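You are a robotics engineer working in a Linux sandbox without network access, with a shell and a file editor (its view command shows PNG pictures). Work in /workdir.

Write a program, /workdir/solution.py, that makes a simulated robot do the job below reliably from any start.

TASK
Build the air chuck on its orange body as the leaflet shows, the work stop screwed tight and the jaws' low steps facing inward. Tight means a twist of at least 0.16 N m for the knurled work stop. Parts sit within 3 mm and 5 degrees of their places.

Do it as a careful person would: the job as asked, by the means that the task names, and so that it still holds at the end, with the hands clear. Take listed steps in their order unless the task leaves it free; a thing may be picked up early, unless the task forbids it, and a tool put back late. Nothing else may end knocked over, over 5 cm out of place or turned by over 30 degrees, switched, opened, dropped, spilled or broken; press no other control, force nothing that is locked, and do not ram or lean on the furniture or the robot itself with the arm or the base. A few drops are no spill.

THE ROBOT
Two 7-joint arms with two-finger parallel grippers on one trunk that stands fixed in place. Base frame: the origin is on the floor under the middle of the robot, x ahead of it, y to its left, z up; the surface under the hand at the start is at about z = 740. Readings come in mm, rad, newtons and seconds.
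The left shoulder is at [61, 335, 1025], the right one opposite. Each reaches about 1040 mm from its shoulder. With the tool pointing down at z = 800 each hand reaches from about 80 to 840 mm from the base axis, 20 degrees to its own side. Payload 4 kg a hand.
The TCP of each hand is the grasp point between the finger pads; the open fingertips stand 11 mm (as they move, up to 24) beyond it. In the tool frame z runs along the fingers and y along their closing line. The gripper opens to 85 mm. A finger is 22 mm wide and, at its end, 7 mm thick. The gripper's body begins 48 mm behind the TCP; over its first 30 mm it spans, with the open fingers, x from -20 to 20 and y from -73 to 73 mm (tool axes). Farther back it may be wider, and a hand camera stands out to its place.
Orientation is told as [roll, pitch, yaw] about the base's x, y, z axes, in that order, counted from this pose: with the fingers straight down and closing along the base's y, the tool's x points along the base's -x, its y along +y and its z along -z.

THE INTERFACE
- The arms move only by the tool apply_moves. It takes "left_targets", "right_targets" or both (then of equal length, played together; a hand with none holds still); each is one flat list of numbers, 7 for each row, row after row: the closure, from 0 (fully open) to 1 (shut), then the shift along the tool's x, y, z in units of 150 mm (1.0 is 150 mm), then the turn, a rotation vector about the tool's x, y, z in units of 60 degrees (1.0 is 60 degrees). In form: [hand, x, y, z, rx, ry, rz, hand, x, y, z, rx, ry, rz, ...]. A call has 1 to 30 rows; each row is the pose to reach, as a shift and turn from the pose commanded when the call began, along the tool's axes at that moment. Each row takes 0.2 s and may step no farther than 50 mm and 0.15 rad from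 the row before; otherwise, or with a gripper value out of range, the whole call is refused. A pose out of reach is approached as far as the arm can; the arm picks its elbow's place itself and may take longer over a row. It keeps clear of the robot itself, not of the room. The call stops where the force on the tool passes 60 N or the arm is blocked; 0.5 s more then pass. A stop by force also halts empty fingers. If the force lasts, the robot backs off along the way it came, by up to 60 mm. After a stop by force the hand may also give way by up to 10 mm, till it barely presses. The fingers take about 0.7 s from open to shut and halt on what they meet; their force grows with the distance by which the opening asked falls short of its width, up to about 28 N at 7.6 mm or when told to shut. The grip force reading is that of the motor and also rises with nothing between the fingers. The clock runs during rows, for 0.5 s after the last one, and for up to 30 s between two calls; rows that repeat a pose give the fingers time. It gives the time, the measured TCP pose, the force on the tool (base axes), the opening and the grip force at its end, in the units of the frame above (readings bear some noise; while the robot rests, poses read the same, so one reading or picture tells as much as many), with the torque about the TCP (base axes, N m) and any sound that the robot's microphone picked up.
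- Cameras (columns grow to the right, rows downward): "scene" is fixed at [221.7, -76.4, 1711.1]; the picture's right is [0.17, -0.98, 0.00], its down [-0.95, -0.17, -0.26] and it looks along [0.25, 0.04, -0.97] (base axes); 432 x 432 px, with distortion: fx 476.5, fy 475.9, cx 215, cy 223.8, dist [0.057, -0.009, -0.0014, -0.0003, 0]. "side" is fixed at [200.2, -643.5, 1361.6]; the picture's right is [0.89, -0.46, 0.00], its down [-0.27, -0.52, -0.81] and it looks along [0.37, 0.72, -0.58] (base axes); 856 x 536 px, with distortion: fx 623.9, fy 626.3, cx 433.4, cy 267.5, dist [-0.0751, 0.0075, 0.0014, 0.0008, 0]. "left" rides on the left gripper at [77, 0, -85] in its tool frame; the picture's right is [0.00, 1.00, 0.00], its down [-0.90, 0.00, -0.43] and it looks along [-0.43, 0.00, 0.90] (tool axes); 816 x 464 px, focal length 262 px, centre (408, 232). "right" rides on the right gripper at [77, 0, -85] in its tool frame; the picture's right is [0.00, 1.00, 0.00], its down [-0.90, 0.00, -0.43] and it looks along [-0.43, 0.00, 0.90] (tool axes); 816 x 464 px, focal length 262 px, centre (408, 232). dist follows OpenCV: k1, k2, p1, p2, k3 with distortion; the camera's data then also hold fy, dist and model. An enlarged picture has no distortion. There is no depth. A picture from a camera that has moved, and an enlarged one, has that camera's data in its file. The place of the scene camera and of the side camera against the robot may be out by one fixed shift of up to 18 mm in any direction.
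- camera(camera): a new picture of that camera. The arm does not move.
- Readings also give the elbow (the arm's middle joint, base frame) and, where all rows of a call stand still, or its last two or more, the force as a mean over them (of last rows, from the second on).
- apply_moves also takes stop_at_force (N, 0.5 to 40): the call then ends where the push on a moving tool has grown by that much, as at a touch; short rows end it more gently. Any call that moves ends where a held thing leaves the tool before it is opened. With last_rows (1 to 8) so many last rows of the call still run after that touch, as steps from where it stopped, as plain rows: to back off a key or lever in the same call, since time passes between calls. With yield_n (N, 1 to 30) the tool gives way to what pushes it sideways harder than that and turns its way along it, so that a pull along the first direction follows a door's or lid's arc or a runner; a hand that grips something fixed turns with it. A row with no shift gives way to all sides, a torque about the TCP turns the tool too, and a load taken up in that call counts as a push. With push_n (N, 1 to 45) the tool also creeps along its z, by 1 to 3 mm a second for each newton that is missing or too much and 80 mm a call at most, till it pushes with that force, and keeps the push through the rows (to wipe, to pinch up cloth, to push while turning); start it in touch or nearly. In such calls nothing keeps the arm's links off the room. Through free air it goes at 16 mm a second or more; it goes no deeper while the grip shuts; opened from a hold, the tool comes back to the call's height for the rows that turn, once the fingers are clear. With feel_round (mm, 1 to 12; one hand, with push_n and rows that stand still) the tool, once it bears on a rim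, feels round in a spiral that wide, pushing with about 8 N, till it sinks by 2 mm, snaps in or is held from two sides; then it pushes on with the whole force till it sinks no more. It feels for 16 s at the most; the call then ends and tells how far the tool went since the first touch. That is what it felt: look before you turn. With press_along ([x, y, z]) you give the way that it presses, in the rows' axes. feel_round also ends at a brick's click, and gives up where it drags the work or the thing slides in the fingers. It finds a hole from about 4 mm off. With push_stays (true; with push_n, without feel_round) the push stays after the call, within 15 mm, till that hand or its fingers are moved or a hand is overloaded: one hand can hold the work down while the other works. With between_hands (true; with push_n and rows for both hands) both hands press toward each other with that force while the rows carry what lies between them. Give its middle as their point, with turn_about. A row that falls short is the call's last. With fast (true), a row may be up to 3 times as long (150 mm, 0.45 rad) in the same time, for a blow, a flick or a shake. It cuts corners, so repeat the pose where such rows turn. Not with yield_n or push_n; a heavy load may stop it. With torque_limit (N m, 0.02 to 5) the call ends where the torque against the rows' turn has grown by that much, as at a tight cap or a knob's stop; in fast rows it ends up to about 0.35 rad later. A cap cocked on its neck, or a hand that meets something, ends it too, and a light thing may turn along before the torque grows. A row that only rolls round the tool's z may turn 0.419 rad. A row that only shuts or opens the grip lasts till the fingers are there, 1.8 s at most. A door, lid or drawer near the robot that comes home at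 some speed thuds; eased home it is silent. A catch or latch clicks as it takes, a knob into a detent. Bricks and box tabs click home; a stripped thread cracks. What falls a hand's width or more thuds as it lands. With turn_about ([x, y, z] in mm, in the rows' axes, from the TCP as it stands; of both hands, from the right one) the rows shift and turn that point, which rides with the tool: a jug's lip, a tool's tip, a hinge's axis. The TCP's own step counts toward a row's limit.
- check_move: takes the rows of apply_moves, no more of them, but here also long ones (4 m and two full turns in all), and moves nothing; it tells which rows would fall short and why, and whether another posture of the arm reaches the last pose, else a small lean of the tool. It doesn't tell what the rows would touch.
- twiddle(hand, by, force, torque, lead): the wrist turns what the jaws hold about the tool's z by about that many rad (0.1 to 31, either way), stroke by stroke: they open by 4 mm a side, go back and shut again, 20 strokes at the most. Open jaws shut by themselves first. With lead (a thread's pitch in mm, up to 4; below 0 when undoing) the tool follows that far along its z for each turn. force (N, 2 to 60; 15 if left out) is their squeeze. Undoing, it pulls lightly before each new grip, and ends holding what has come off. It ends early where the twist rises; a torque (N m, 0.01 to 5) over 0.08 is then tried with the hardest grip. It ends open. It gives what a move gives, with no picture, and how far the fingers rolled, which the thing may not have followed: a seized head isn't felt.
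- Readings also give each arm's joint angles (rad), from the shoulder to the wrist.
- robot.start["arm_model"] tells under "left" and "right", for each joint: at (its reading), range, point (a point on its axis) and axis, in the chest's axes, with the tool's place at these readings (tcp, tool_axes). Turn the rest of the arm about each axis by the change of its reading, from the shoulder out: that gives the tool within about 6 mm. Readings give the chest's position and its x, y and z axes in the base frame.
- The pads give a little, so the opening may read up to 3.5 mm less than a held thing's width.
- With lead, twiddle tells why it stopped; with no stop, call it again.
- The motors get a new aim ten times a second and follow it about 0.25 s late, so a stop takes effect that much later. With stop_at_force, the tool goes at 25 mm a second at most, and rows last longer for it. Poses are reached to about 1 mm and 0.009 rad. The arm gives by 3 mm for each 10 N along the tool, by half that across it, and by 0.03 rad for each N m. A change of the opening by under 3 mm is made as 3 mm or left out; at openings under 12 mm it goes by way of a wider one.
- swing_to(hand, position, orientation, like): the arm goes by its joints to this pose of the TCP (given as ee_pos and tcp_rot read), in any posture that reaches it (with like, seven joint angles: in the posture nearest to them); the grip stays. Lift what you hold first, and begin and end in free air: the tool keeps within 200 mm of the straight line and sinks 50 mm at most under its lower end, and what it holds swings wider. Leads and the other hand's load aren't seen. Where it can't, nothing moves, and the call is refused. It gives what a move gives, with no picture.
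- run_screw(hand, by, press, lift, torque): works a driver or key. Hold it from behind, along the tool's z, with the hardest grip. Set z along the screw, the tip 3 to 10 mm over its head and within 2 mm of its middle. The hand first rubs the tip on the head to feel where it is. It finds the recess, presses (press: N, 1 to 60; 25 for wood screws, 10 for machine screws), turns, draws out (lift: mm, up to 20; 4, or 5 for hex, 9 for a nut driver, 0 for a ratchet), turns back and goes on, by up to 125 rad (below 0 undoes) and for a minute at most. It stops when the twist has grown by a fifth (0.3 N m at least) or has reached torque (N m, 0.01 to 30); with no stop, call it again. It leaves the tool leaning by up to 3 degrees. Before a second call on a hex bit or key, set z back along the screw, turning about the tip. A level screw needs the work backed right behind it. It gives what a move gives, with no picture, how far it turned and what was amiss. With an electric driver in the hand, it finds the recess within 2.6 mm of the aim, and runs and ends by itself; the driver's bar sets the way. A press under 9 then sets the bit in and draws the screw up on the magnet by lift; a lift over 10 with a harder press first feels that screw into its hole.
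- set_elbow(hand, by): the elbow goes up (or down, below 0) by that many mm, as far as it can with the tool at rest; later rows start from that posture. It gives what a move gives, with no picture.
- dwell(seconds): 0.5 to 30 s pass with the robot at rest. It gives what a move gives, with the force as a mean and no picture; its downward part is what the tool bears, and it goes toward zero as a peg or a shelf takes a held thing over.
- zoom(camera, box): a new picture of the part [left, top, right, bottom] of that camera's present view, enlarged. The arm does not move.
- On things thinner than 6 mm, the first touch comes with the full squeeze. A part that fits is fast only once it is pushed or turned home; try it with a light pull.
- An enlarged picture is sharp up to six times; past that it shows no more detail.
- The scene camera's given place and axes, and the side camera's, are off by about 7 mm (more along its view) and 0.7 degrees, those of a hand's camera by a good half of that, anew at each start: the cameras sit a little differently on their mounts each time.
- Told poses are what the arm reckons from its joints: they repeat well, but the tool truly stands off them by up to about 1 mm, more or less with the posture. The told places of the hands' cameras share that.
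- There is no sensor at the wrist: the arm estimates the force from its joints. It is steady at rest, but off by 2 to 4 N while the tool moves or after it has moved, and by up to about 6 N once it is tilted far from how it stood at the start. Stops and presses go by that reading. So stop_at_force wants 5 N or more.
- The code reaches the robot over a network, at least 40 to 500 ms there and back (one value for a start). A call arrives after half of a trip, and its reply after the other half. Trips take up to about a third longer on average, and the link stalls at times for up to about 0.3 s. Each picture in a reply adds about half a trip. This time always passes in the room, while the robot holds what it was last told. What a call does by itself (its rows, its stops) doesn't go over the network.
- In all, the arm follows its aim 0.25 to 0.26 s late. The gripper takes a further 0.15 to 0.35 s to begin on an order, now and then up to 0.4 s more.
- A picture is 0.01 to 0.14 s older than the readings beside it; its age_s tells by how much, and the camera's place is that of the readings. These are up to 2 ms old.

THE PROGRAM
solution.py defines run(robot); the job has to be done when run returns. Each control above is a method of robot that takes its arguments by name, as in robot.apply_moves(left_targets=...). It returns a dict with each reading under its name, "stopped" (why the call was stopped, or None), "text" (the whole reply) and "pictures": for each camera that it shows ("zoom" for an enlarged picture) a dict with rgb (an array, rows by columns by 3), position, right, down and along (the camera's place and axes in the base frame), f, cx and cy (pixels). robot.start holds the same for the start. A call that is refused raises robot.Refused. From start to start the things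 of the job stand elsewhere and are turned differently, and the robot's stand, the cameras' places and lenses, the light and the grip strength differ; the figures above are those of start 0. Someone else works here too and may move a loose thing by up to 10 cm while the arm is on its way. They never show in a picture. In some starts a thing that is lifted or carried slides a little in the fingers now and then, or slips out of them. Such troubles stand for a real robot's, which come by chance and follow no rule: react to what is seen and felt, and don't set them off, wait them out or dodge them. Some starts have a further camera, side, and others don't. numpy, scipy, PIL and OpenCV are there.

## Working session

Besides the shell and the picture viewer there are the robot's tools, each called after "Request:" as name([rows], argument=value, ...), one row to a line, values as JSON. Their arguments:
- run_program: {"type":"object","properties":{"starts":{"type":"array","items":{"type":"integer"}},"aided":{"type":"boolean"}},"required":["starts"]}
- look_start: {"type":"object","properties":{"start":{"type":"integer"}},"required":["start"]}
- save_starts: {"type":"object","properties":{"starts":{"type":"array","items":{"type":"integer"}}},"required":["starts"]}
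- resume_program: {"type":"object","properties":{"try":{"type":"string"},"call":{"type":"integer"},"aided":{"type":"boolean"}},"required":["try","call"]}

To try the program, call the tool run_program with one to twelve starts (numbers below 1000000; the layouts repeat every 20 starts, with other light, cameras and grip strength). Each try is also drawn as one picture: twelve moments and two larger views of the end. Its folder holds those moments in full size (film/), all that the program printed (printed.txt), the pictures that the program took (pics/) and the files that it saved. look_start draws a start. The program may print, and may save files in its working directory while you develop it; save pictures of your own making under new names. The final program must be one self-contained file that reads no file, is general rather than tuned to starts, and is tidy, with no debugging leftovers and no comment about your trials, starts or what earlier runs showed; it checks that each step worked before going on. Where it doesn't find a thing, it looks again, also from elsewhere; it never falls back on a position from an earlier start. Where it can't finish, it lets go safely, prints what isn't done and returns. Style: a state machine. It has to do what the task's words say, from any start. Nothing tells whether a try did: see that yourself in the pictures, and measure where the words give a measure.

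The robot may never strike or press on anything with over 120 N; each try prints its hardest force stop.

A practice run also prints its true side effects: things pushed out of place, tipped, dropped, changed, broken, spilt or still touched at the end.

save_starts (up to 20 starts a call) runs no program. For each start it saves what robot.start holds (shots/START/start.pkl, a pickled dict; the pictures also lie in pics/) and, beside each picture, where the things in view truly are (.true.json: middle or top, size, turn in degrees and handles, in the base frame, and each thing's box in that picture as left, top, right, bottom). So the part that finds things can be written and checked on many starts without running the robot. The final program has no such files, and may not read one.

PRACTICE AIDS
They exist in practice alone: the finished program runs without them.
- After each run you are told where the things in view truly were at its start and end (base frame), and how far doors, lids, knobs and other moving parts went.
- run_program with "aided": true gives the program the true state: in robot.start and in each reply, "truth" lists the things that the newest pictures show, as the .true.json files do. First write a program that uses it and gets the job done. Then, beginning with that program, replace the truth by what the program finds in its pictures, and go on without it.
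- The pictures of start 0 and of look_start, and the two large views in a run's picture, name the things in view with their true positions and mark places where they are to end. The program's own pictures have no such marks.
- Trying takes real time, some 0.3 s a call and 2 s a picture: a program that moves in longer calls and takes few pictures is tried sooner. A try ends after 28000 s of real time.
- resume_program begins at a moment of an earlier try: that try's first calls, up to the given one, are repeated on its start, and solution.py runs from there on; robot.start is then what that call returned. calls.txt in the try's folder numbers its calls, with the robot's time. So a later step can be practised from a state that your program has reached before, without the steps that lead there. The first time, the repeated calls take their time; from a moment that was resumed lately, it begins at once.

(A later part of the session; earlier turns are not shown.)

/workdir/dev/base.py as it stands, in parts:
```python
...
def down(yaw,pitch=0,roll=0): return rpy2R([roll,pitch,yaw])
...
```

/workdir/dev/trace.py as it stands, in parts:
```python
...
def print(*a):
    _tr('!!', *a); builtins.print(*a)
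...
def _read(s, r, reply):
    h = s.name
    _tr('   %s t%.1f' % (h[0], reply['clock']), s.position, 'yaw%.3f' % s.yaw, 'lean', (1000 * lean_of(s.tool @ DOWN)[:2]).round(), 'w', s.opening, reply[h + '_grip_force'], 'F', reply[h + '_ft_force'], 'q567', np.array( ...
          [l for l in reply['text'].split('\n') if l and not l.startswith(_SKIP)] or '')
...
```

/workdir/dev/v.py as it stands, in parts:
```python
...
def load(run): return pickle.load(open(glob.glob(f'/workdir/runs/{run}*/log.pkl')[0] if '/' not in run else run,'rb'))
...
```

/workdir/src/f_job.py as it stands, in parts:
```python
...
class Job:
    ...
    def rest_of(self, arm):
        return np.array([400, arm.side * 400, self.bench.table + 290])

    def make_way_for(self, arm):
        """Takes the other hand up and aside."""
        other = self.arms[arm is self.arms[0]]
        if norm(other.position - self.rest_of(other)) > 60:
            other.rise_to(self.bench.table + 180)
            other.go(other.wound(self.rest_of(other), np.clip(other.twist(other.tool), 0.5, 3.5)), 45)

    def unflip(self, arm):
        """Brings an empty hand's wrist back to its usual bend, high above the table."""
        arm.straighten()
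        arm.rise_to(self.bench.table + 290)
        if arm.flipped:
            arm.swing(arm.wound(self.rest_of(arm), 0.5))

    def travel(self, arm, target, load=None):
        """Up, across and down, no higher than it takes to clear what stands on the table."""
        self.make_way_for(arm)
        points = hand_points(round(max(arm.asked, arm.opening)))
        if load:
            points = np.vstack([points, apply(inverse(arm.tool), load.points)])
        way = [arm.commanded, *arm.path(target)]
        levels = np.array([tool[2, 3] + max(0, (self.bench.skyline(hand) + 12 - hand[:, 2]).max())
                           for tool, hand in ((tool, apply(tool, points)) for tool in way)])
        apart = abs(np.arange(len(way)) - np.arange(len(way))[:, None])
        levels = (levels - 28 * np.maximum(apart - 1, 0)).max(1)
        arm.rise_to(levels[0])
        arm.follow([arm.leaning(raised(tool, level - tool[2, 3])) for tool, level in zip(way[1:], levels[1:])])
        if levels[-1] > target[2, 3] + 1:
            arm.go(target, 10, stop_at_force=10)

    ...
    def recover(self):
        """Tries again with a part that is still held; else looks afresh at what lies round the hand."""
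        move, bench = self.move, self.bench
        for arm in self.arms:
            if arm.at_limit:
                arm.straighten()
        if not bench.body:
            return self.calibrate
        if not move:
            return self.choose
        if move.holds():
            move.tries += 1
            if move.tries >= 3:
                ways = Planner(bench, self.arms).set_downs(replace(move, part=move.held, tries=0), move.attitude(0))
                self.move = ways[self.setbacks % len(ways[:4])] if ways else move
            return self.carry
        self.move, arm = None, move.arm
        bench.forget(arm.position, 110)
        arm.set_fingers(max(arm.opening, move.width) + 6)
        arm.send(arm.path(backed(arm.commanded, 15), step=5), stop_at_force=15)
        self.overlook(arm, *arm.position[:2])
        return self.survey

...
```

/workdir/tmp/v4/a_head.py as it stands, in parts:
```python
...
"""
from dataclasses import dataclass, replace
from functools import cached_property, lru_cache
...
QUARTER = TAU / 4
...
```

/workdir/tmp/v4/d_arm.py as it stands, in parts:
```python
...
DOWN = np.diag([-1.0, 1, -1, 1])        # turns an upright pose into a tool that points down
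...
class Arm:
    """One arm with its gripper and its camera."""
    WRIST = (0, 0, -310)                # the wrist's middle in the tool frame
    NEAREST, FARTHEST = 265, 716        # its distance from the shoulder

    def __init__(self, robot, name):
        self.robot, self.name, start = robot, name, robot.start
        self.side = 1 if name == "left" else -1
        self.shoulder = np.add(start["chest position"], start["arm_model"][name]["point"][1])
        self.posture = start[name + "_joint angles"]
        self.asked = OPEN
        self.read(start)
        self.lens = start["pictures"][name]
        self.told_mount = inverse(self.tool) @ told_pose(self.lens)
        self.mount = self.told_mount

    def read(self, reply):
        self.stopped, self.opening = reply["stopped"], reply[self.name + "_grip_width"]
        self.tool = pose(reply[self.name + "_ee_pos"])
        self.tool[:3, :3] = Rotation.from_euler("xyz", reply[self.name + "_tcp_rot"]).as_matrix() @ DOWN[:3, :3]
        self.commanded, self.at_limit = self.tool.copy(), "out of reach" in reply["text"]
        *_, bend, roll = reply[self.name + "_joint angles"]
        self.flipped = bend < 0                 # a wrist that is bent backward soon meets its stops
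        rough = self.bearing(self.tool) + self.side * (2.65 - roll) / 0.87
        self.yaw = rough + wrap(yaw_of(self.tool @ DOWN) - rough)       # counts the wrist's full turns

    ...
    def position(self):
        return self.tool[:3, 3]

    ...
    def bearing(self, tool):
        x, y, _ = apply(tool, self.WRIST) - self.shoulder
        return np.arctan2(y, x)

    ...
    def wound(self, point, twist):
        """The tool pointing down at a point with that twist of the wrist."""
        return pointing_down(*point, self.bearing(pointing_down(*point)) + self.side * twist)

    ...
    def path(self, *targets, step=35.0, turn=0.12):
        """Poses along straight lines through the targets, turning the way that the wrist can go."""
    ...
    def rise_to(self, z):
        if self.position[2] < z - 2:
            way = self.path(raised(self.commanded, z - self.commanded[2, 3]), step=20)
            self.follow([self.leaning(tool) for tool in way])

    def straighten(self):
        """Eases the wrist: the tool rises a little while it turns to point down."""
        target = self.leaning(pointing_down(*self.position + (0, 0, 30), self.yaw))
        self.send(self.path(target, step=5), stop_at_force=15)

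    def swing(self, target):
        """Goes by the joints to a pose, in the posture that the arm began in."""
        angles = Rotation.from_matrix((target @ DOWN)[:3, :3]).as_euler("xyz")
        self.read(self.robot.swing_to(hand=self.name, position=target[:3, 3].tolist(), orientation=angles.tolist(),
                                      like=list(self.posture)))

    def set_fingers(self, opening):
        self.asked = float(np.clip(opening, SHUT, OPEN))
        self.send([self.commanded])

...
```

```bash
cd /workdir && n=$(grep -n "out of reach" runs/022_start111/trace.txt | head -1 | cut -d: -f1); sed -n $((n-14)),$((n+10))p runs/022_start111/trace.txt | cut -c1-330; echo; n=$(grep -n "Setback in pick" runs/022_start101/trace.txt | head -1 | cut -d: -f1); sed -n $((n-16)),$((n+3))p runs/022_start101/trace.txt | cut -c1-250
```

```text
   l t625.3 [724.  191.9 861.3] yaw1.394 lean [ 4. -4.] w 24.2 0.1 F [-1.0, 0.1, -1.2] q567 [0.14 1.39 1.49] 
   l t628.3 [ 724.   191.7 1050. ] yaw0.289 lean [ -28. -143.] w 24.2 0.0 F [-0.7, -0.1, 0.1] q567 [0.28 1.64 2.57] 
== survey  cpu 120
      #66 piston 0.20 ev-111 [738.31 201.11 758.29] yaw -0.0 tilt 0.0
      #66 master jaw 0.18 ev-122 [746.11 219.83 759.61] yaw 155.8 tilt 0.1
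      #66 work stop 0.18 ev-73 [752.36 221.47 747.35] yaw -0.0 tilt 0.0
      #66 top jaw 0.27 ev-54 [737.59 210.19 760.18] yaw -115.1 tilt 0.1
      #66 top jaw 0.84 ev359 [749.82 206.55 750.17] yaw -113.8 tilt 89.7
      #66 top jaw 0.84 ev361 [749.82 206.54 750.19] yaw -113.8 tilt 89.7
      #66 top jaw 0.70 ev240 [750.13 207.51 750.87] yaw -103.6 tilt 89.5
      #66 top jaw 0.57 ev139 [750.78 208.16 749.75] yaw 155.2 tilt 80.5
      #66 top jaw 0.56 ev163 [748.18 206.4  753.68] yaw -113.4 tilt 89.4
== choose  cpu 136
== pick ('left', 'top jaw', None, 'cost 3.9 margin 6.0 w 40 slants 1 0') cpu 140
   l t651.4 [739.8 209.8 887.5] yaw-0.405 lean [-3. -6.] w 51.9 0.0 F [-0.6, -0.7, 0.4] q567 [1.5  1.78 3.06] ['left hand out of reach, approached as far as the arm can: row 7 (row 7: joint 7 at its end (1 is at the shoulder); short by 6.0 mm and 0.017 rad)']
!! Setback in pick: the left arm stopped short: out of reach
== recover  cpu 140
   l t652.9 [738.8 211.2 907. ] yaw-0.395 lean [-6. -8.] w 51.9 0.1 F [-0.5, 0.4, 0.6] q567 [1.57 1.82 3.06] ['left hand out of reach, approached as far as the arm can: row 5 (row 5: joint 7 at its end (1 is at the shoulder); short by 6.0 mm and 0.017 rad)']
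   l t653.9 [738.8 211.1 906.9] yaw-0.395 lean [-6. -8.] w 58.1 0.0 F [-0.5, 0.3, 0.6] q567 [1.57 1.82 3.06] 
   l t655.1 [737.5 211.9 917.2] yaw-0.395 lean [ -4. -16.] w 58.1 0.1 F [-0.4, 0.6, -0.7] q567 [1.67 1.86 3.06] ['left hand out of reach, approached as far as the arm can: row 3 (row 3: joint 7 at its end (1 is at the shoulder); short by 4.0 mm and 0.0 rad)']
   l t656.4 [736.7 211.7 936.1] yaw-0.384 lean [ -5. -25.] w 58.1 0.0 F [-0.7, 0.5, -1.6] q567 [1.66 1.88 3.06] 
   l t658.8 [ 738.5  211.5 1050.3] yaw0.319 lean [ -30. -168.] w 58.1 0.0 F [-0.2, 0.2, 0.5] q567 [1.65 1.89 2.37] 
== survey  cpu 140
      #68 piston 0.14 ev-162 [740.82 205.12 758.42] yaw 0.0 tilt 0.0
      #68 master jaw 0.28 ev-36 [777.09 189.21 759.77] yaw 90.7 tilt 0.0

== check  cpu 37
      #32 master jaw 0.90 ev367 [516.73  62.58 789.02] yaw 120.3 tilt 1.2
== choose  cpu 37
   r t197.2 [516.4  62.5 919.6] yaw-4.187 lean [-8. -5.] w 19.9 0.2 F [2.4, 0.3, -0.8] q567 [-0.05  1.28 -1.72] 
   r t200.3 [ 401.6 -400.3 1028.6] yaw-3.684 lean [-2.  1.] w 19.9 0.0 F [2.0, 0.8, 0.3] q567 [-0.02  1.23 -0.31] 
      can_pass left True slants 0.79 0.79 [645.   148.91 766.74]
== pick ('left', 'master jaw', None, 'cost 3.3 margin 3.8 w 31 slants 45 45') cpu 45
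   l t205.4 [566.5 183.9 868.8] yaw3.047 lean [2. 4.] w 38.9 0.0 F [-0.3, 1.8, 0.8] q567 [-0.22  1.01 -0.01] 
   l t207.3 [608.4 130.2 826.7] yaw3.632 lean [-6. -1.] w 38.9 0.0 F [1.2, 1.3, 0.5] q567 [-0.37  1.05 -0.58] 
   l t208.7 [608.8 130.7 817.7] yaw3.640 lean [3. 1.] w 38.9 0.1 F [-1.6, 0.5, 1.4] q567 [-0.37  1.04 -0.59] 
      #33 master jaw 0.98 ev366 [613.97 134.83 749.71] yaw -61.1 tilt 89.8 d [-0.96  0.   -1.07] [-2.11 -0.49 -0.29]
      #33 master jaw 0.98 ev366 [613.97 134.83 749.71] yaw -61.1 tilt 89.8
      #33 master jaw 0.98 ev366 [613.97 134.83 749.71] yaw -61.1 tilt 89.8
   l t212.6 [570.3 110.6 854.1] yaw3.642 lean [ 378. -690.] w 38.9 0.1 F [-1.4, -0.1, 0.8] q567 [-0.09  0.36 -1.2 ] 
   l t215.2 [570.  110.7 811.5] yaw3.642 lean [ 377. -690.] w 38.9 0.0 F [-0.6, -0.2, 1.8] q567 [-0.13  0.28 -1.23] 
   l t217.8 [593.4 122.6 785.7] yaw3.646 lean [ 373. -684.] w 38.9 0.0 F [-2.4, 2.0, 1.1] q567 [-0.15  0.23 -1.22] ["stopped in row 10 (left hand): the force on the tool changed by as much as was asked; the commanded pose now lies on the row's line, 
!! Setback in pick: the left arm stopped short: stopped in row 10 (left hand): the force on the tool changed by as much as was asked; the commanded pose now lies on the row's line, as far along as the tool got
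== recover  cpu 47
   l t219.0 [592.  123.1 785.8] yaw3.646 lean [ 373. -684.] w 44.7 0.1 F [-0.9, 1.2, 0.3] q567 [-0.15  0.23 -1.22] 
   l t220.4 [583.1 118.2 796.1] yaw3.646 lean [ 373. -684.] w 44.7 0.0 F [0.6, 0.8, -0.2] q567 [-0.14  0.25 -1.22] 
```

```bash
cd /workdir && python3 - <<'EOF'
import pickle,glob,os
for d in sorted(glob.glob('shots/*'),key=lambda p:int(os.path.basename(p))):
    s=pickle.load(open(d+'/start.pkl','rb'))
    print(d, s['left_joint angles'], s['right_joint angles'], s['arm_model']['right']['axis'][0], s['right_ee_pos'], s['right_tcp_rot'])
EOF
for r in runs/022*; do echo $r $(grep -m1 "^   l " $r/trace.txt | grep -o "q567.*") $(grep -m1 "^   r " $r/trace.txt | grep -o "q567.*"); done; grep -h "out of reach" runs/0*/trace.txt | grep -o "(row [0-9]*: [^(;]*" | sed -E 's/.row [0-9]*: //' | sort | uniq -c; grep -c "out of reach" runs/0*/trace.txt | grep -v ":0"
```

```text
shots/0 [0.105, 0.33, -0.529, 1.422, 0.166, 1.431, 2.506] [-0.532, 0.508, -1.185, 1.393, 0.468, 1.545, 2.527] [0.0, 0.0, 1.0] [480.9, -252.7, 1080.9] [0.0, -0.002, 0.002]
shots/1 [-0.244, 0.44, -0.707, 1.511, 0.291, 1.299, 2.648] [0.051, 0.372, -0.654, 1.408, 0.223, 1.436, 2.442] [0.0, 0.0, 1.0] [442.9, -122.9, 1068.0] [0.0, 0.0, 0.001]
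shots/2 [-0.354, 0.459, -0.846, 1.534, 0.353, 1.306, 2.608] [-0.051, 0.356, -0.728, 1.484, 0.237, 1.393, 2.452] [0.0, 0.0, 1.0] [437.3, -142.3, 1056.4] [0.0, 0.0, 0.0]
shots/3 [0.019, 0.41, -0.735, 1.44, 0.278, 1.396, 2.382] [-0.592, 0.571, -1.246, 1.534, 0.545, 1.428, 2.457] [0.0, 0.0, 1.0] [477.6, -260.3, 1031.4] [0.0, -0.002, 0.0]
shots/4 [0.045, 0.571, -0.639, 1.255, 0.33, 1.421, 2.487] [0.517, 0.524, 1.044, 1.421, -0.45, 1.45, -2.621] [0.0, 0.0, 1.0] [525.6, -380.7, 1036.6] [0.0, 0.0, 0.002]
shots/5 [0.44, 0.36, -0.45, 1.52, 0.159, 1.299, 2.232] [0.459, 0.382, 1.021, 1.585, -0.333, 1.36, -2.545] [0.0, 0.0, 1.0] [467.2, -433.0, 1036.2] [0.0, -0.002, -0.001]
shots/6 [0.124, 0.372, -0.543, 1.471, 0.194, 1.353, 2.461] [0.518, 0.602, 1.126, 1.388, -0.539, 1.48, -2.56] [0.0, 0.0, 1.0] [540.3, -384.0, 1027.0] [0.0, 0.0, 0.0]
shots/7 [-0.613, 0.438, -1.127, 1.471, 0.394, 1.478, 2.628] [0.026, 0.36, -0.651, 1.464, 0.218, 1.391, 2.457] [0.0, 0.0, 1.0] [440.5, -132.2, 1055.6] [0.0, 0.0, 0.0]
shots/8 [-0.552, 0.365, -0.939, 1.518, 0.295, 1.407, 2.735] [0.668, 0.295, -0.113, 1.436, 0.033, 1.414, 2.361] [0.0, 0.0, 1.0] [374.2, -35.2, 1068.8] [0.0, 0.0, 0.002]
shots/9 [0.34, 0.403, -0.372, 1.234, 0.143, 1.529, 2.45] [0.503, 0.384, 0.974, 1.499, -0.316, 1.424, -2.658] [0.0, 0.0, 1.0] [484.7, -398.2, 1056.0] [-0.002, -0.002, 0.002]
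shots/10 [-0.065, 0.269, -0.639, 1.438, 0.159, 1.487, 2.571] [-0.22, 0.274, -0.82, 1.426, 0.199, 1.527, 2.552] [0.0, 0.0, 1.0] [422.6, -180.9, 1109.1] [0.0, 0.0, 0.0]
shots/11 [-0.056, 0.353, -0.737, 1.461, 0.236, 1.417, 2.457] [-0.22, 0.298, -0.826, 1.531, 0.22, 1.408, 2.524] [0.0, 0.0, 1.0] [424.2, -177.3, 1069.8] [0.002, 0.0, 0.0]
shots/12 [0.105, 0.325, -0.52, 1.422, 0.159, 1.438, 2.52] [-0.895, 0.663, -1.606, 1.627, 0.665, 1.548, 2.405] [0.0, 0.0, 1.0] [439.3, -320.4, 1047.5] [0.0, -0.002, 0.002]
shots/13 [-0.002, 0.305, -0.621, 1.422, 0.176, 1.471, 2.525] [-0.192, 0.522, -0.817, 1.388, 0.377, 1.395, 2.52] [0.0, 0.0, 1.0] [507.8, -190.8, 1028.9] [-0.002, 0.002, 0.002]
shots/14 [-0.468, 0.41, -1.285, 1.41, 0.393, 1.604, 2.363] [-0.164, 0.499, -0.775, 1.333, 0.344, 1.443, 2.55] [0.0, 0.0, 1.0] [509.4, -189.7, 1049.7] [0.0, -0.002, 0.0]
shots/15 [-0.002, 0.595, -0.735, 1.26, 0.389, 1.426, 2.442] [-0.576, 0.571, -1.234, 1.531, 0.541, 1.426, 2.452] [0.0, 0.0, 1.0] [478.2, -256.5, 1030.6] [0.0, 0.0, -0.002]
shots/16 [-0.723, 0.478, -1.239, 1.569, 0.457, 1.421, 2.59] [0.012, 0.572, -0.688, 1.248, 0.353, 1.44, 2.478] [0.0, 0.0, 1.0] [526.3, -135.8, 1032.8] [0.002, 0.0, 0.002]
shots/17 [-0.098, 0.272, -0.654, 1.541, 0.168, 1.384, 2.571] [-0.239, 0.518, -0.864, 1.393, 0.391, 1.408, 2.52] [0.0, 0.0, 1.0] [505.3, -200.0, 1034.6] [0.0, 0.0, 0.0]
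shots/18 [0.061, 0.337, -0.614, 1.335, 0.192, 1.527, 2.485] [-0.653, 0.578, -1.344, 1.497, 0.562, 1.51, 2.454] [0.0, 0.0, 1.0] [471.1, -270.6, 1055.8] [0.0, 0.0, -0.001]
shots/19 [-0.012, 0.361, -0.689, 1.482, 0.23, 1.382, 2.452] [-0.468, 0.55, -1.089, 1.531, 0.494, 1.361, 2.478] [0.0, 0.0, 1.0] [487.4, -240.2, 1014.9] [0.0, -0.002, 0.002]
runs/022_start100 q567 [0.53 1.53 2.45] q567 [0.53 1.37 2.44]
runs/022_start101 q567 [0.11 1.39 2.65] q567 [0.5 1.44 2.44]
runs/022_start102 q567 [0.46 1.58 2.56] q567 [0.34 1.38 2.49]
runs/022_start103 q567 [0.19 1.44 2.48] q567 [0.42 1.49 2.51]
runs/022_start104 q567 [0.14 1.45 2.47] q567 [0.36 1.55 2.45]
runs/022_start105 q567 [0.04 1.36 2.38] q567 [-0.56 1.5 -2.36]
runs/022_start106 q567 [0.27 1.38 2.5 ] q567 [0.55 1.46 2.47]
runs/022_start107 q567 [0.39 1.39 2.53] q567 [0.23 1.4 2.5 ]
runs/022_start108 q567 [-0.43 1.53 -2.65] q567 [0.16 1.53 2.49]
runs/022_start109 q567 [0.15 1.33 2.42] q567 [0.61 1.61 2.47]
runs/022_start110 q567 [0.13 1.44 2.84] q567 [0.44 1.42 2.48]
runs/022_start111 q567 [0.14 1.4 2.52] q567 [0.46 1.53 2.54]
     53 joint 1 at its end 
      1 joint 5, 7 at its end 
     11 joint 6 at its end 
      3 joint 7 at its end 
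runs/011_start2/trace.txt:22
runs/014_start16/trace.txt:2
runs/014_start4/trace.txt:2
runs/017_start19/trace.txt:5
runs/022_start109/trace.txt:83
runs/022_start111/trace.txt:4
```

```bash
cd /workdir && sed -i "s/'q567', np.array(reply\[h + '_joint angles'\]\[4:\])/'q', np.array(reply[h + '_joint angles']), 'el', np.array(reply[h + '_elbow']).round()/" dev/trace.py && cat > solution.py <<'EOF'
def run(robot):
    def show(tag, r):
        print(tag, r['clock'], r['right_ee_pos'], r['right_tcp_rot'], r['right_joint angles'], r['right_elbow'], r['right_grip_width'], r['stopped'], [l for l in r['text'].split('\n') if not l.startswith(('left','right_','chest','clock'))])
    show('start', robot.start)
    for by in (30, 100, 300, -60, 300):
        try: show('elbow %d' % by, robot.set_elbow(hand='right', by=by))
        except robot.Refused as e: print('refused', e)
EOF
```

```text
(no output)
```

Request:
resume_program(try="022_start109", call=120, aided=true)

```text
start 109: the program ran to its end; ended at 219 s after 5 calls; force stops 0; side effects: ck master0 is still touched; picture: runs/023_start109/film.png
truly, at the start (base frame, mm): chuck piston middle [398.0, -126.0, 759.0], turned -173.0 degrees; chuck cover middle [574.0, 103.0, 752.0], turned 127.0 degrees; master jaw middle [684.0, -222.0, 759.0], turned 97.0 degrees; stepped top jaw middle [374.0, -304.0, 760.0], turned 23.0 degrees; master jaw middle [653.0, -123.0, 759.0], turned -162.0 degrees; stepped top jaw middle [662.0, -49.0, 760.0], turned 52.0 degrees; master jaw middle [457.0, -390.0, 759.0], turned -172.0 degrees; stepped top jaw middle [526.0, -365.0, 760.0], turned -59.0 degrees; knurled work stop middle [392.0, 144.0, 747.0], turned -46.0 degrees; soft jaw pack middle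 [415.0, 372.0, 750.0], turned -4.0 degrees; air chuck leaflet middle [822.0, -79.0, 873.0], turned -89.0 degrees; green plug middle [443.0, -607.0, 748.0], turned 0.0 degrees; orange plug middle [395.0, -607.0, 748.0], turned 0.0 degrees; blue plug middle [491.0, -607.0, 748.0], turned 0.0 degrees
truly, at the end (base frame, mm): chuck piston middle [535.0, -70.0, 788.0], turned -173.0 degrees; chuck cover middle [574.0, 103.0, 752.0], turned 127.0 degrees; master jaw middle [526.0, -44.0, 848.0], turned 119.0 degrees; stepped top jaw middle [374.0, -304.0, 760.0], turned 23.0 degrees; master jaw middle [573.0, -70.0, 789.0], turned -180.0 degrees; stepped top jaw middle [662.0, -49.0, 760.0], turned 52.0 degrees; master jaw middle [516.0, -103.0, 789.0], turned -120.0 degrees; stepped top jaw middle [526.0, -365.0, 760.0], turned -59.0 degrees; knurled work stop middle [392.0, 144.0, 747.0], turned -46.0 degrees; soft jaw pack middle [415.0, 372.0, 750.0], turned -4.0 degrees; air chuck leaflet middle [822.0, -79.0, 873.0], turned -89.0 degrees; brown sample mailer right inner wall middle [400.0, 471.0, 741.0], turned to 0.0 degrees (shut 90.0, open 0.0); brown sample mailer right wall top middle [400.0, 504.0, 741.0], turned to 0.0 degrees (shut 90.0, open 0.0); brown sample mailer right outer wall middle [400.0, 538.0, 741.0], turned to -0.0 degrees (shut 90.0, open 0.0); brown sample mailer right front ear middle [314.0, 547.0, 741.0], turned to -0.0 degrees (shut 90.0, open 0.0); brown sample mailer right back ear middle [485.0, 547.0, 741.0], turned to 0.0 degrees (shut 90.0, open 0.0)
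truly, parts that move: brown sample mailer right inner wall turns from 90 (shut) to 0 (open) degrees: 0 at the start, 0 to 0 on the way, 0 at the end; brown sample mailer right wall top turns from 90 (shut) to 0 (open) degrees: 0 at the start, 0 to 0 on the way, 0 at the end; brown sample mailer right outer wall turns from 90 (shut) to 0 (open) degrees: -0 at the start, -0 to -0 on the way, -0 at the end; brown sample mailer right back ear turns from 90 (shut) to 0 (open) degrees: 0 at the start, 0 to 0 on the way, 0 at the end; brown sample mailer right front ear turns from 90 (shut) to 0 (open) degrees: -0 at the start, -0 to -0 on the way, -0 at the end; brown sample mailer right lid wing turns from 90 (shut) to 0 (open) degrees: 0 at the start, 0 to 0 on the way, 0 at the end
start 213.8 [525.4, -43.8, 871.0] [-0.002, 0.0, 2.07] [3.06, -1.241, 1.595, 1.424, 1.243, 1.593, -2.414] [456.0, -351.0, 1167.0] 14.1 None ['right hand out of reach, approached as far as the arm can: row 7 (row 7: joint 1 at its end (1 is at the shoulder); short by 12.0 mm and 0.017 rad)', "right joints allow a turn about the tool's z of: [0.524, -5.411]"]
elbow 30 214.8 [525.2, -44.1, 871.9] [-0.002, 0.002, 2.07] [3.06, -1.204, 1.649, 1.422, 1.199, 1.552, -2.395] [450.1, -350.1, 1182.0] 14.1 None []
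elbow 100 215.7 [525.2, -44.0, 871.7] [-0.002, 0.002, 2.07] [3.06, -1.204, 1.649, 1.422, 1.199, 1.552, -2.395] [450.2, -350.1, 1181.0] 14.1 None ['right hand out of reach, approached as far as the arm can: row 1']
elbow 300 216.6 [525.2, -44.1, 871.7] [-0.002, 0.002, 2.07] [3.06, -1.204, 1.649, 1.422, 1.199, 1.552, -2.395] [450.2, -350.1, 1181.0] 14.1 None ['right hand out of reach, approached as far as the arm can: row 1']
elbow -60 217.7 [525.1, -44.0, 871.5] [-0.002, 0.0, 2.07] [3.06, -1.246, 1.587, 1.424, 1.25, 1.602, -2.416] [456.0, -351.0, 1165.0] 14.1 None ['right hand out of reach, approached as far as the arm can: row 1']
elbow 300 218.7 [525.2, -44.1, 871.9] [-0.002, 0.002, 2.07] [3.06, -1.203, 1.651, 1.422, 1.197, 1.55, -2.395] [449.8, -350.2, 1182.0] 14.1 None ['right hand out of reach, approached as far as the arm can: row 1']
```

Request:
save_starts(starts=[100,101,102,103,104,105,106,107,108,109,110,111,112,113,114,115,116,117,118,119])

```text
shots/100: start.pkl, pics/000_scene.true.json, pics/000_right.true.json, pics/000_left.true.json, pics/000_side.true.json
shots/101: start.pkl, pics/000_scene.true.json, pics/000_right.true.json, pics/000_left.true.json, pics/000_side.true.json
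shots/102: start.pkl, pics/000_scene.true.json, pics/000_right.true.json, pics/000_left.true.json, pics/000_side.true.json
shots/103: start.pkl, pics/000_scene.true.json, pics/000_right.true.json, pics/000_left.true.json, pics/000_side.true.json
shots/104: start.pkl, pics/000_scene.true.json, pics/000_right.true.json, pics/000_left.true.json, pics/000_side.true.json
shots/105: start.pkl, pics/000_scene.true.json, pics/000_right.true.json, pics/000_left.true.json, pics/000_side.true.json
shots/106: start.pkl, pics/000_scene.true.json, pics/000_right.true.json, pics/000_left.true.json, pics/000_side.true.json
shots/107: start.pkl, pics/000_scene.true.json, pics/000_right.true.json, pics/000_left.true.json, pics/000_side.true.json
shots/108: start.pkl, pics/000_scene.true.json, pics/000_right.true.json, pics/000_left.true.json, pics/000_side.true.json
shots/109: start.pkl, pics/000_scene.true.json, pics/000_right.true.json, pics/000_left.true.json, pics/000_side.true.json
shots/110: start.pkl, pics/000_scene.true.json, pics/000_right.true.json, pics/000_left.true.json, pics/000_side.true.json
shots/111: start.pkl, pics/000_scene.true.json, pics/000_right.true.json, pics/000_left.true.json, pics/000_side.true.json
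shots/112: start.pkl, pics/000_scene.true.json, pics/000_right.true.json, pics/000_left.true.json, pics/000_side.true.json
shots/113: start.pkl, pics/000_scene.true.json, pics/000_right.true.json, pics/000_left.true.json, pics/000_side.true.json
shots/114: start.pkl, pics/000_scene.true.json, pics/000_right.true.json, pics/000_left.true.json, pics/000_side.true.json
shots/115: start.pkl, pics/000_scene.true.json, pics/000_right.true.json, pics/000_left.true.json, pics/000_side.true.json
shots/116: start.pkl, pics/000_scene.true.json, pics/000_right.true.json, pics/000_left.true.json, pics/000_side.true.json
shots/117: start.pkl, pics/000_scene.true.json, pics/000_right.true.json, pics/000_left.true.json, pics/000_side.true.json
shots/118: start.pkl, pics/000_scene.true.json, pics/000_right.true.json, pics/000_left.true.json, pics/000_side.true.json
shots/119: start.pkl, pics/000_scene.true.json, pics/000_right.true.json, pics/000_left.true.json, pics/000_side.true.json
```

```bash
cd /workdir && python3 - <<'EOF'
import pickle,glob,os
for n in range(100,120):
    s=pickle.load(open(f'shots/{n}/start.pkl','rb'))
    print(n, s['left_joint angles'], s['left_elbow'][2], '|', s['right_joint angles'], s['right_elbow'], s['right_ee_pos'])
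EOF
for r in runs/022* runs/013*; do python3 - $r <<'EOF'
import sys,re,numpy as np
t=open(sys.argv[1]+'/trace.txt').read()
out=[]
for h in 'lr':
    q=np.array([[float(x) for x in m.split()] for m in re.findall(r'^   %s t.*q567 \[([^]]*)\]'%h,t,re.M)])
    out.append('%s q5 %.2f..%.2f end %.2f q6 %.2f..%.2f'%(h,q[:,0].min(),q[:,0].max(),q[-1,0],q[:,1].min(),q[:,1].max()))
print(sys.argv[1],*out)
EOF
done
```

```text
100 [-0.478, 0.569, -1.206, 1.398, 0.529, 1.527, 2.449] 1383.0 | [-0.456, 0.581, -1.117, 1.518, 0.529, 1.372, 2.436] [258.9, -437.1, 1379.9] [491.5, -233.3, 1011.5]
101 [-0.047, 0.22, -0.524, 1.562, 0.112, 1.389, 2.655] 1436.0 | [-0.387, 0.571, -1.089, 1.426, 0.504, 1.443, 2.443] [262.9, -422.1, 1382.1] [498.7, -217.1, 1035.4]
102 [-0.616, 0.487, -1.241, 1.386, 0.459, 1.585, 2.564] 1398.9 | [0.002, 0.565, -0.661, 1.307, 0.34, 1.382, 2.491] [281.8, -335.8, 1382.2] [524.3, -143.2, 1016.4]
103 [0.077, 0.349, -0.592, 1.412, 0.192, 1.442, 2.477] 1420.9 | [-0.316, 0.518, -0.977, 1.351, 0.424, 1.489, 2.508] [252.0, -401.0, 1393.0] [501.3, -211.0, 1060.2]
104 [0.319, 0.389, -0.36, 1.326, 0.136, 1.45, 2.47] 1415.1 | [-0.733, 0.367, -1.428, 1.536, 0.361, 1.553, 2.45] [161.0, -435.1, 1420.0] [398.1, -229.3, 1107.0]
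105 [0.639, 0.281, -0.126, 1.503, 0.035, 1.36, 2.375] 1429.1 | [0.674, 0.564, 1.438, 1.571, -0.562, 1.501, -2.356] [246.9, -194.9, 1377.1] [473.1, -411.8, 1042.1]
106 [0.175, 0.592, -0.492, 1.229, 0.272, 1.384, 2.496] 1376.0 | [-0.679, 0.567, -1.325, 1.546, 0.553, 1.461, 2.471] [226.0, -477.0, 1383.1] [467.5, -277.7, 1042.3]
107 [-0.274, 0.508, -0.874, 1.424, 0.389, 1.389, 2.532] 1394.8 | [-0.157, 0.318, -0.785, 1.517, 0.225, 1.401, 2.499] [185.0, -357.1, 1425.9] [429.2, -165.8, 1064.9]
108 [0.59, 0.485, 1.114, 1.389, -0.433, 1.529, -2.649] 1393.9 | [0.175, 0.347, -0.496, 1.304, 0.162, 1.529, 2.489] [198.9, -312.1, 1422.1] [444.6, -115.2, 1100.4]
109 [0.387, 0.454, -0.335, 1.377, 0.148, 1.335, 2.416] 1404.1 | [2.108, -0.614, 1.436, 1.616, 0.609, 1.609, 2.468] [190.9, -529.0, 1372.2] [433.5, -328.0, 1078.9]
110 [-0.106, 0.316, -0.412, 1.415, 0.126, 1.436, 2.838] 1426.2 | [-0.3, 0.541, -0.963, 1.401, 0.442, 1.424, 2.484] [261.3, -399.8, 1387.9] [503.3, -205.1, 1035.2]
111 [0.161, 0.33, -0.454, 1.445, 0.145, 1.4, 2.52] 1424.1 | [-0.529, 0.499, -1.161, 1.405, 0.456, 1.527, 2.539] [225.0, -436.9, 1396.9] [480.5, -253.5, 1076.9]
112 [0.246, 0.347, -0.412, 1.239, 0.136, 1.581, 2.506] 1420.9 | [0.375, 0.553, 0.887, 1.358, -0.424, 1.426, -2.644] [271.9, -254.0, 1380.2] [548.9, -396.7, 1022.9]
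113 [-0.129, 0.312, -0.417, 1.473, 0.127, 1.381, 2.848] 1426.1 | [-0.145, 0.307, -0.78, 1.442, 0.215, 1.48, 2.51] [180.9, -354.9, 1426.9] [429.4, -164.4, 1090.3]
114 [-0.124, 0.469, -0.649, 1.417, 0.284, 1.346, 2.608] 1402.0 | [-0.442, 0.538, -0.988, 1.398, 0.447, 1.44, 2.606] [247.0, -428.0, 1389.0] [512.6, -263.4, 1041.5]
115 [0.213, 0.319, -0.393, 1.393, 0.12, 1.452, 2.541] 1424.9 | [0.661, 0.51, 1.122, 1.492, -0.459, 1.428, -2.662] [231.9, -208.2, 1388.9] [510.2, -345.5, 1032.3]
116 [-0.747, 0.689, -1.389, 1.391, 0.675, 1.595, 2.573] 1353.0 | [-0.26, 0.543, -0.927, 1.386, 0.431, 1.421, 2.482] [264.1, -392.0, 1388.1] [506.5, -196.7, 1033.9]
117 [0.068, 0.223, -0.415, 1.489, 0.091, 1.449, 2.656] 1436.1 | [-0.258, 0.305, -0.915, 1.405, 0.241, 1.546, 2.505] [175.9, -369.0, 1428.0] [423.9, -175.8, 1111.8]
118 [-0.23, 0.328, -0.901, 1.463, 0.258, 1.473, 2.473] 1425.1 | [-0.834, 0.606, -1.525, 1.55, 0.606, 1.56, 2.454] [209.1, -511.1, 1374.0] [448.7, -307.1, 1065.7]
119 [0.161, 0.353, -0.532, 1.265, 0.176, 1.567, 2.477] 1421.2 | [-0.744, 0.656, -1.48, 1.583, 0.654, 1.506, 2.379] [238.0, -508.9, 1361.9] [461.3, -287.5, 1036.2]
runs/022_start100 l q5 -0.01..0.75 end -0.01 q6 0.89..1.53 r q5 -0.53..0.94 end -0.09 q6 0.55..1.45
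runs/022_start101 l q5 -0.37..0.36 end -0.03 q6 0.23..1.79 r q5 -0.53..0.74 end -0.04 q6 -0.25..1.44
runs/022_start102 l q5 -0.17..0.79 end -0.00 q6 0.61..1.58 r q5 -0.46..0.49 end 0.00 q6 0.73..1.50
runs/022_start103 l q5 -0.22..0.68 end 0.05 q6 0.43..1.44 r q5 -0.55..0.66 end -0.04 q6 0.47..1.49
runs/022_start104 l q5 -0.32..0.94 end 0.02 q6 0.76..1.45 r q5 -0.25..0.81 end 0.02 q6 0.29..1.55
runs/022_start105 l q5 -0.28..0.13 end -0.03 q6 0.70..1.57 r q5 -0.91..0.67 end 0.01 q6 0.48..1.71
runs/022_start106 l q5 -0.12..0.56 end -0.03 q6 0.89..1.55 r q5 -0.53..0.96 end 0.04 q6 0.59..1.69
runs/022_start107 l q5 -0.19..0.75 end -0.04 q6 0.27..1.39 r q5 -0.51..0.52 end -0.09 q6 0.49..1.41
runs/022_start108 l q5 -0.76..0.82 end -0.07 q6 -0.24..1.73 r q5 -0.58..0.38 end -0.08 q6 0.22..1.53
runs/022_start109 l q5 -0.30..0.26 end -0.09 q6 1.24..1.36 r q5 0.50..1.37 end 1.03 q6 1.13..1.97
runs/022_start110 l q5 -0.82..0.76 end 0.01 q6 0.53..1.44 r q5 -0.13..0.68 end 0.06 q6 0.61..1.47
runs/022_start111 l q5 -0.35..1.79 end 0.85 q6 0.76..1.89 r q5 -0.62..0.85 end 0.04 q6 0.15..1.53
runs/013_start10 l q5 -0.63..0.76 end -0.08 q6 0.55..1.49 r q5 -0.43..0.55 end -0.03 q6 0.60..1.53
runs/013_start11 l q5 -0.26..0.67 end -0.03 q6 0.78..1.69 r q5 -0.51..0.69 end 0.15 q6 0.50..1.74
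runs/013_start12 l q5 -0.32..0.70 end -0.06 q6 0.57..1.44 r q5 -0.17..0.99 end 0.01 q6 0.47..1.74
runs/013_start4 l q5 -0.33..0.84 end -0.03 q6 0.79..1.59 r q5 -0.60..0.43 end -0.04 q6 0.26..1.57
runs/013_start5 l q5 -0.10..0.31 end -0.06 q6 1.24..1.53 r q5 -1.10..0.52 end -0.09 q6 -0.04..1.73
runs/013_start6 l q5 -0.23..0.82 end -0.04 q6 0.23..1.76 r q5 -0.73..0.37 end -0.04 q6 0.72..1.85
runs/013_start8 l q5 -0.33..0.85 end -0.06 q6 0.22..1.50 r q5 -0.98..0.08 end -0.18 q6 1.13..1.44
runs/013_start9 l q5 -0.27..0.30 end -0.09 q6 1.24..1.53 r q5 -0.72..0.53 end 0.00 q6 0.30..1.42
```

```bash
cd /workdir && head -24 src/a_head.py && python3 - <<'EOF'
p='src/d_arm.py'; s=open(p).read()
s=s.replace('''    NEAREST, FARTHEST = 265, 716        # its distance from the shoulder
''','''    NEAREST, FARTHEST = 265, 716        # its distance from the shoulder
    POSTURE = (-0.2, 0.2, 0.0, 1.6, 0.0, 1.35, 2.2)     # joint angles with the elbow up and the wrist bent forward
''')
s=s.replace('''        self.posture = start[name + "_joint angles"]
''','')
s=s.replace('''        *_, bend, roll = reply[self.name + "_joint angles"]
        self.flipped = bend < 0                 # a wrist that is bent backward soon meets its stops
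''','''        swivel, *_, bend, roll = reply[self.name + "_joint angles"]
        averted = abs(swivel + self.side * self.bearing(self.tool)) > QUARTER
        self.flipped = averted or bend < 0      # a shoulder or wrist that faces backward soon meets its stops
''')
old=s[s.index('    def swing(self, target):'):s.index('    def set_fingers')]
s=s.replace(old,'''    def swing(self, target):
        """Goes by the joints to a pose, in the usual posture.  Where there is no way, the arm stays as it is."""
        angles = Rotation.from_matrix((target @ DOWN)[:3, :3]).as_euler("xyz")
        with suppress(self.robot.Refused):
            self.read(self.robot.swing_to(hand=self.name, position=target[:3, 3].tolist(),
                                          orientation=angles.tolist(), like=list(self.POSTURE)))

''')
open(p,'w').write(s)
p='src/a_head.py'; s=open(p).read()
s=s.replace('from dataclasses','from contextlib import suppress\nfrom dataclasses',1)
open(p,'w').write(s)
p='src/f_job.py'; s=open(p).read()
old=s[s.index('    def unflip(self, arm):'):s.index('    def travel(')]
s=s.replace(old,'''    def ease(self, arm):
        """Points a hand down.  A flipped arm then rises as far as it can, and swings to its usual posture."""
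        arm.straighten()
        if arm.flipped:
            self.make_way_for(arm)
            with suppress(Fault):
                arm.rise_to(self.bench.table + 290)
            if arm.position[2] > self.bench.table + 150:
                arm.swing(arm.wound(self.rest_of(arm), 0.5))

''')
s=s.replace('''            if arm.flipped:
                self.unflip(arm)
''','''            if arm.flipped:
                self.ease(arm)
''')
s=s.replace('''            if arm.at_limit:
                arm.straighten()
''','''            if arm.at_limit:
                self.ease(arm)
''')
open(p,'w').write(s)
EOF
grep -n "unflip\|posture" src/*.py dev/flip.py; cat dev/flip.py
```

```text
"""Builds the air chuck: piston, master jaws, cover, work stop, top jaws.

Every part is found by fitting its edge model to pictures of the hand cameras, measured again
between the fingers, set down under a force limit and checked in its place.  A part that was
moved or has slipped out is looked for again and, where it lies on its side, stood up first.
Lengths are in mm, angles in rad, and a pose is a 4 x 4 matrix in the base frame.
"""
from dataclasses import dataclass, replace
from functools import cached_property, lru_cache
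from itertools import chain, islice, product

import cv2
import numpy as np
from scipy.ndimage import maximum_filter
from scipy.spatial.transform import Rotation

TAU = 2 * np.pi
QUARTER = TAU / 4


# ------------------------------------------------------------------------------------- poses

def pose(position=(0, 0, 0), turn=(0, 0, 0)):
    """Pose from a position and a rotation vector."""
src/d_arm.py:158:        """Goes by the joints to a pose, in the usual posture.  Where there is no way, the arm stays as it is."""
src/f_job.py:54:        """Points a hand down.  A flipped arm then rises as far as it can, and swings to its usual posture."""
dev/flip.py:7:            keep = arm.posture
dev/flip.py:9:            arm.posture = q
dev/flip.py:12:            arm.posture = keep
dev/flip.py:16:                self.unflip(arm)
# ---- development hook: flips each wrist and lets the job bring it back
def survey(self):
    for arm in self.arms:
        for spot, twist in (((450, arm.side * 200), 0.5), ((450, -arm.side * 50), 2.5), ((350, arm.side * 130), 4.5)):
            self.overlook(arm, *spot, twist)
            q = list(self.robot.dwell(seconds=0.5)[arm.name + '_joint angles'])
            keep = arm.posture
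            q[4] = wrap(q[4] + np.pi); q[5] = -q[5]; q[6] = wrap(q[6] + np.pi)
            arm.posture = q
            try: arm.swing(arm.tool.copy())
            except self.robot.Refused as e: _tr('!! flip refused', e)
            arm.posture = keep
            _tr('!! flipped', arm.flipped, q)
            if arm.flipped:
                arm.go(raised(arm.commanded, -130))
                self.unflip(arm)
                _tr('!! after', arm.flipped)
    return None
Job.survey = survey
```

Request:
save_starts(starts=[120,121,122,123,124,125,126,127,128,129,130,131,132,133,134,135,136,137,138,139])

```text
shots/120: start.pkl, pics/000_scene.true.json, pics/000_right.true.json, pics/000_left.true.json, pics/000_side.true.json
shots/121: start.pkl, pics/000_scene.true.json, pics/000_right.true.json, pics/000_left.true.json, pics/000_side.true.json
shots/122: start.pkl, pics/000_scene.true.json, pics/000_right.true.json, pics/000_left.true.json, pics/000_side.true.json
shots/123: start.pkl, pics/000_scene.true.json, pics/000_right.true.json, pics/000_left.true.json, pics/000_side.true.json
shots/124: start.pkl, pics/000_scene.true.json, pics/000_right.true.json, pics/000_left.true.json, pics/000_side.true.json
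shots/125: start.pkl, pics/000_scene.true.json, pics/000_right.true.json, pics/000_left.true.json, pics/000_side.true.json
shots/126: start.pkl, pics/000_scene.true.json, pics/000_right.true.json, pics/000_left.true.json, pics/000_side.true.json
shots/127: start.pkl, pics/000_scene.true.json, pics/000_right.true.json, pics/000_left.true.json, pics/000_side.true.json
shots/128: start.pkl, pics/000_scene.true.json, pics/000_right.true.json, pics/000_left.true.json, pics/000_side.true.json
shots/129: start.pkl, pics/000_scene.true.json, pics/000_right.true.json, pics/000_left.true.json, pics/000_side.true.json
shots/130: start.pkl, pics/000_scene.true.json, pics/000_right.true.json, pics/000_left.true.json, pics/000_side.true.json
shots/131: start.pkl, pics/000_scene.true.json, pics/000_right.true.json, pics/000_left.true.json, pics/000_side.true.json
shots/132: start.pkl, pics/000_scene.true.json, pics/000_right.true.json, pics/000_left.true.json, pics/000_side.true.json
shots/133: start.pkl, pics/000_scene.true.json, pics/000_right.true.json, pics/000_left.true.json, pics/000_side.true.json
shots/134: start.pkl, pics/000_scene.true.json, pics/000_right.true.json, pics/000_left.true.json, pics/000_side.true.json
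shots/135: start.pkl, pics/000_scene.true.json, pics/000_right.true.json, pics/000_left.true.json, pics/000_side.true.json
shots/136: start.pkl, pics/000_scene.true.json, pics/000_right.true.json, pics/000_left.true.json, pics/000_side.true.json
shots/137: start.pkl, pics/000_scene.true.json, pics/000_right.true.json, pics/000_left.true.json, pics/000_side.true.json
shots/138: start.pkl, pics/000_scene.true.json, pics/000_right.true.json, pics/000_left.true.json, pics/000_side.true.json
shots/139: start.pkl, pics/000_scene.true.json, pics/000_right.true.json, pics/000_left.true.json, pics/000_side.true.json
```

Request:
save_starts(starts=[140,141,142,143,144,145,146,147,148,149,150,151,152,153,154,155,156,157,158,159])

```text
shots/140: start.pkl, pics/000_scene.true.json, pics/000_right.true.json, pics/000_left.true.json, pics/000_side.true.json
shots/141: start.pkl, pics/000_scene.true.json, pics/000_right.true.json, pics/000_left.true.json, pics/000_side.true.json
shots/142: start.pkl, pics/000_scene.true.json, pics/000_right.true.json, pics/000_left.true.json, pics/000_side.true.json
shots/143: start.pkl, pics/000_scene.true.json, pics/000_right.true.json, pics/000_left.true.json, pics/000_side.true.json
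shots/144: start.pkl, pics/000_scene.true.json, pics/000_right.true.json, pics/000_left.true.json, pics/000_side.true.json
shots/145: start.pkl, pics/000_scene.true.json, pics/000_right.true.json, pics/000_left.true.json, pics/000_side.true.json
shots/146: start.pkl, pics/000_scene.true.json, pics/000_right.true.json, pics/000_left.true.json, pics/000_side.true.json
shots/147: start.pkl, pics/000_scene.true.json, pics/000_right.true.json, pics/000_left.true.json, pics/000_side.true.json
shots/148: start.pkl, pics/000_scene.true.json, pics/000_right.true.json, pics/000_left.true.json, pics/000_side.true.json
shots/149: start.pkl, pics/000_scene.true.json, pics/000_right.true.json, pics/000_left.true.json, pics/000_side.true.json
shots/150: start.pkl, pics/000_scene.true.json, pics/000_right.true.json, pics/000_left.true.json, pics/000_side.true.json
shots/151: start.pkl, pics/000_scene.true.json, pics/000_right.true.json, pics/000_left.true.json, pics/000_side.true.json
shots/152: start.pkl, pics/000_scene.true.json, pics/000_right.true.json, pics/000_left.true.json, pics/000_side.true.json
shots/153: start.pkl, pics/000_scene.true.json, pics/000_right.true.json, pics/000_left.true.json, pics/000_side.true.json
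shots/154: start.pkl, pics/000_scene.true.json, pics/000_right.true.json, pics/000_left.true.json, pics/000_side.true.json
shots/155: start.pkl, pics/000_scene.true.json, pics/000_right.true.json, pics/000_left.true.json, pics/000_side.true.json
shots/156: start.pkl, pics/000_scene.true.json, pics/000_right.true.json, pics/000_left.true.json, pics/000_side.true.json
shots/157: start.pkl, pics/000_scene.true.json, pics/000_right.true.json, pics/000_left.true.json, pics/000_side.true.json
shots/158: start.pkl, pics/000_scene.true.json, pics/000_right.true.json, pics/000_left.true.json, pics/000_side.true.json
shots/159: start.pkl, pics/000_scene.true.json, pics/000_right.true.json, pics/000_left.true.json, pics/000_side.true.json
```

Request:
save_starts(starts=[160,161,162,163,164,165,166,167,168,169,170,171,172,173,174,175,176,177,178,179])

```text
shots/160: start.pkl, pics/000_scene.true.json, pics/000_right.true.json, pics/000_left.true.json, pics/000_side.true.json
shots/161: start.pkl, pics/000_scene.true.json, pics/000_right.true.json, pics/000_left.true.json, pics/000_side.true.json
shots/162: start.pkl, pics/000_scene.true.json, pics/000_right.true.json, pics/000_left.true.json, pics/000_side.true.json
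shots/163: start.pkl, pics/000_scene.true.json, pics/000_right.true.json, pics/000_left.true.json, pics/000_side.true.json
shots/164: start.pkl, pics/000_scene.true.json, pics/000_right.true.json, pics/000_left.true.json, pics/000_side.true.json
shots/165: start.pkl, pics/000_scene.true.json, pics/000_right.true.json, pics/000_left.true.json, pics/000_side.true.json
shots/166: start.pkl, pics/000_scene.true.json, pics/000_right.true.json, pics/000_left.true.json, pics/000_side.true.json
shots/167: start.pkl, pics/000_scene.true.json, pics/000_right.true.json, pics/000_left.true.json, pics/000_side.true.json
shots/168: start.pkl, pics/000_scene.true.json, pics/000_right.true.json, pics/000_left.true.json, pics/000_side.true.json
shots/169: start.pkl, pics/000_scene.true.json, pics/000_right.true.json, pics/000_left.true.json, pics/000_side.true.json
shots/170: start.pkl, pics/000_scene.true.json, pics/000_right.true.json, pics/000_left.true.json, pics/000_side.true.json
shots/171: start.pkl, pics/000_scene.true.json, pics/000_right.true.json, pics/000_left.true.json, pics/000_side.true.json
shots/172: start.pkl, pics/000_scene.true.json, pics/000_right.true.json, pics/000_left.true.json, pics/000_side.true.json
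shots/173: start.pkl, pics/000_scene.true.json, pics/000_right.true.json, pics/000_left.true.json, pics/000_side.true.json
shots/174: start.pkl, pics/000_scene.true.json, pics/000_right.true.json, pics/000_left.true.json, pics/000_side.true.json
shots/175: start.pkl, pics/000_scene.true.json, pics/000_right.true.json, pics/000_left.true.json, pics/000_side.true.json
shots/176: start.pkl, pics/000_scene.true.json, pics/000_right.true.json, pics/000_left.true.json, pics/000_side.true.json
shots/177: start.pkl, pics/000_scene.true.json, pics/000_right.true.json, pics/000_left.true.json, pics/000_side.true.json
shots/178: start.pkl, pics/000_scene.true.json, pics/000_right.true.json, pics/000_left.true.json, pics/000_side.true.json
shots/179: start.pkl, pics/000_scene.true.json, pics/000_right.true.json, pics/000_left.true.json, pics/000_side.true.json
```

Request:
save_starts(starts=[180,181,182,183,184,185,186,187,188,189,190,191,192,193,194,195,196,197,198,199])

```text
shots/180: start.pkl, pics/000_scene.true.json, pics/000_right.true.json, pics/000_left.true.json, pics/000_side.true.json
shots/181: start.pkl, pics/000_scene.true.json, pics/000_right.true.json, pics/000_left.true.json, pics/000_side.true.json
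shots/182: start.pkl, pics/000_scene.true.json, pics/000_right.true.json, pics/000_left.true.json, pics/000_side.true.json
shots/183: start.pkl, pics/000_scene.true.json, pics/000_right.true.json, pics/000_left.true.json, pics/000_side.true.json
shots/184: start.pkl, pics/000_scene.true.json, pics/000_right.true.json, pics/000_left.true.json, pics/000_side.true.json
shots/185: start.pkl, pics/000_scene.true.json, pics/000_right.true.json, pics/000_left.true.json, pics/000_side.true.json
shots/186: start.pkl, pics/000_scene.true.json, pics/000_right.true.json, pics/000_left.true.json, pics/000_side.true.json
shots/187: start.pkl, pics/000_scene.true.json, pics/000_right.true.json, pics/000_left.true.json, pics/000_side.true.json
shots/188: start.pkl, pics/000_scene.true.json, pics/000_right.true.json, pics/000_left.true.json, pics/000_side.true.json
shots/189: start.pkl, pics/000_scene.true.json, pics/000_right.true.json, pics/000_left.true.json, pics/000_side.true.json
shots/190: start.pkl, pics/000_scene.true.json, pics/000_right.true.json, pics/000_left.true.json, pics/000_side.true.json
shots/191: start.pkl, pics/000_scene.true.json, pics/000_right.true.json, pics/000_left.true.json, pics/000_side.true.json
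shots/192: start.pkl, pics/000_scene.true.json, pics/000_right.true.json, pics/000_left.true.json, pics/000_side.true.json
shots/193: start.pkl, pics/000_scene.true.json, pics/000_right.true.json, pics/000_left.true.json, pics/000_side.true.json
shots/194: start.pkl, pics/000_scene.true.json, pics/000_right.true.json, pics/000_left.true.json, pics/000_side.true.json
shots/195: start.pkl, pics/000_scene.true.json, pics/000_right.true.json, pics/000_left.true.json, pics/000_side.true.json
shots/196: start.pkl, pics/000_scene.true.json, pics/000_right.true.json, pics/000_left.true.json, pics/000_side.true.json
shots/197: start.pkl, pics/000_scene.true.json, pics/000_right.true.json, pics/000_left.true.json, pics/000_side.true.json
shots/198: start.pkl, pics/000_scene.true.json, pics/000_right.true.json, pics/000_left.true.json, pics/000_side.true.json
shots/199: start.pkl, pics/000_scene.true.json, pics/000_right.true.json, pics/000_left.true.json, pics/000_side.true.json
```

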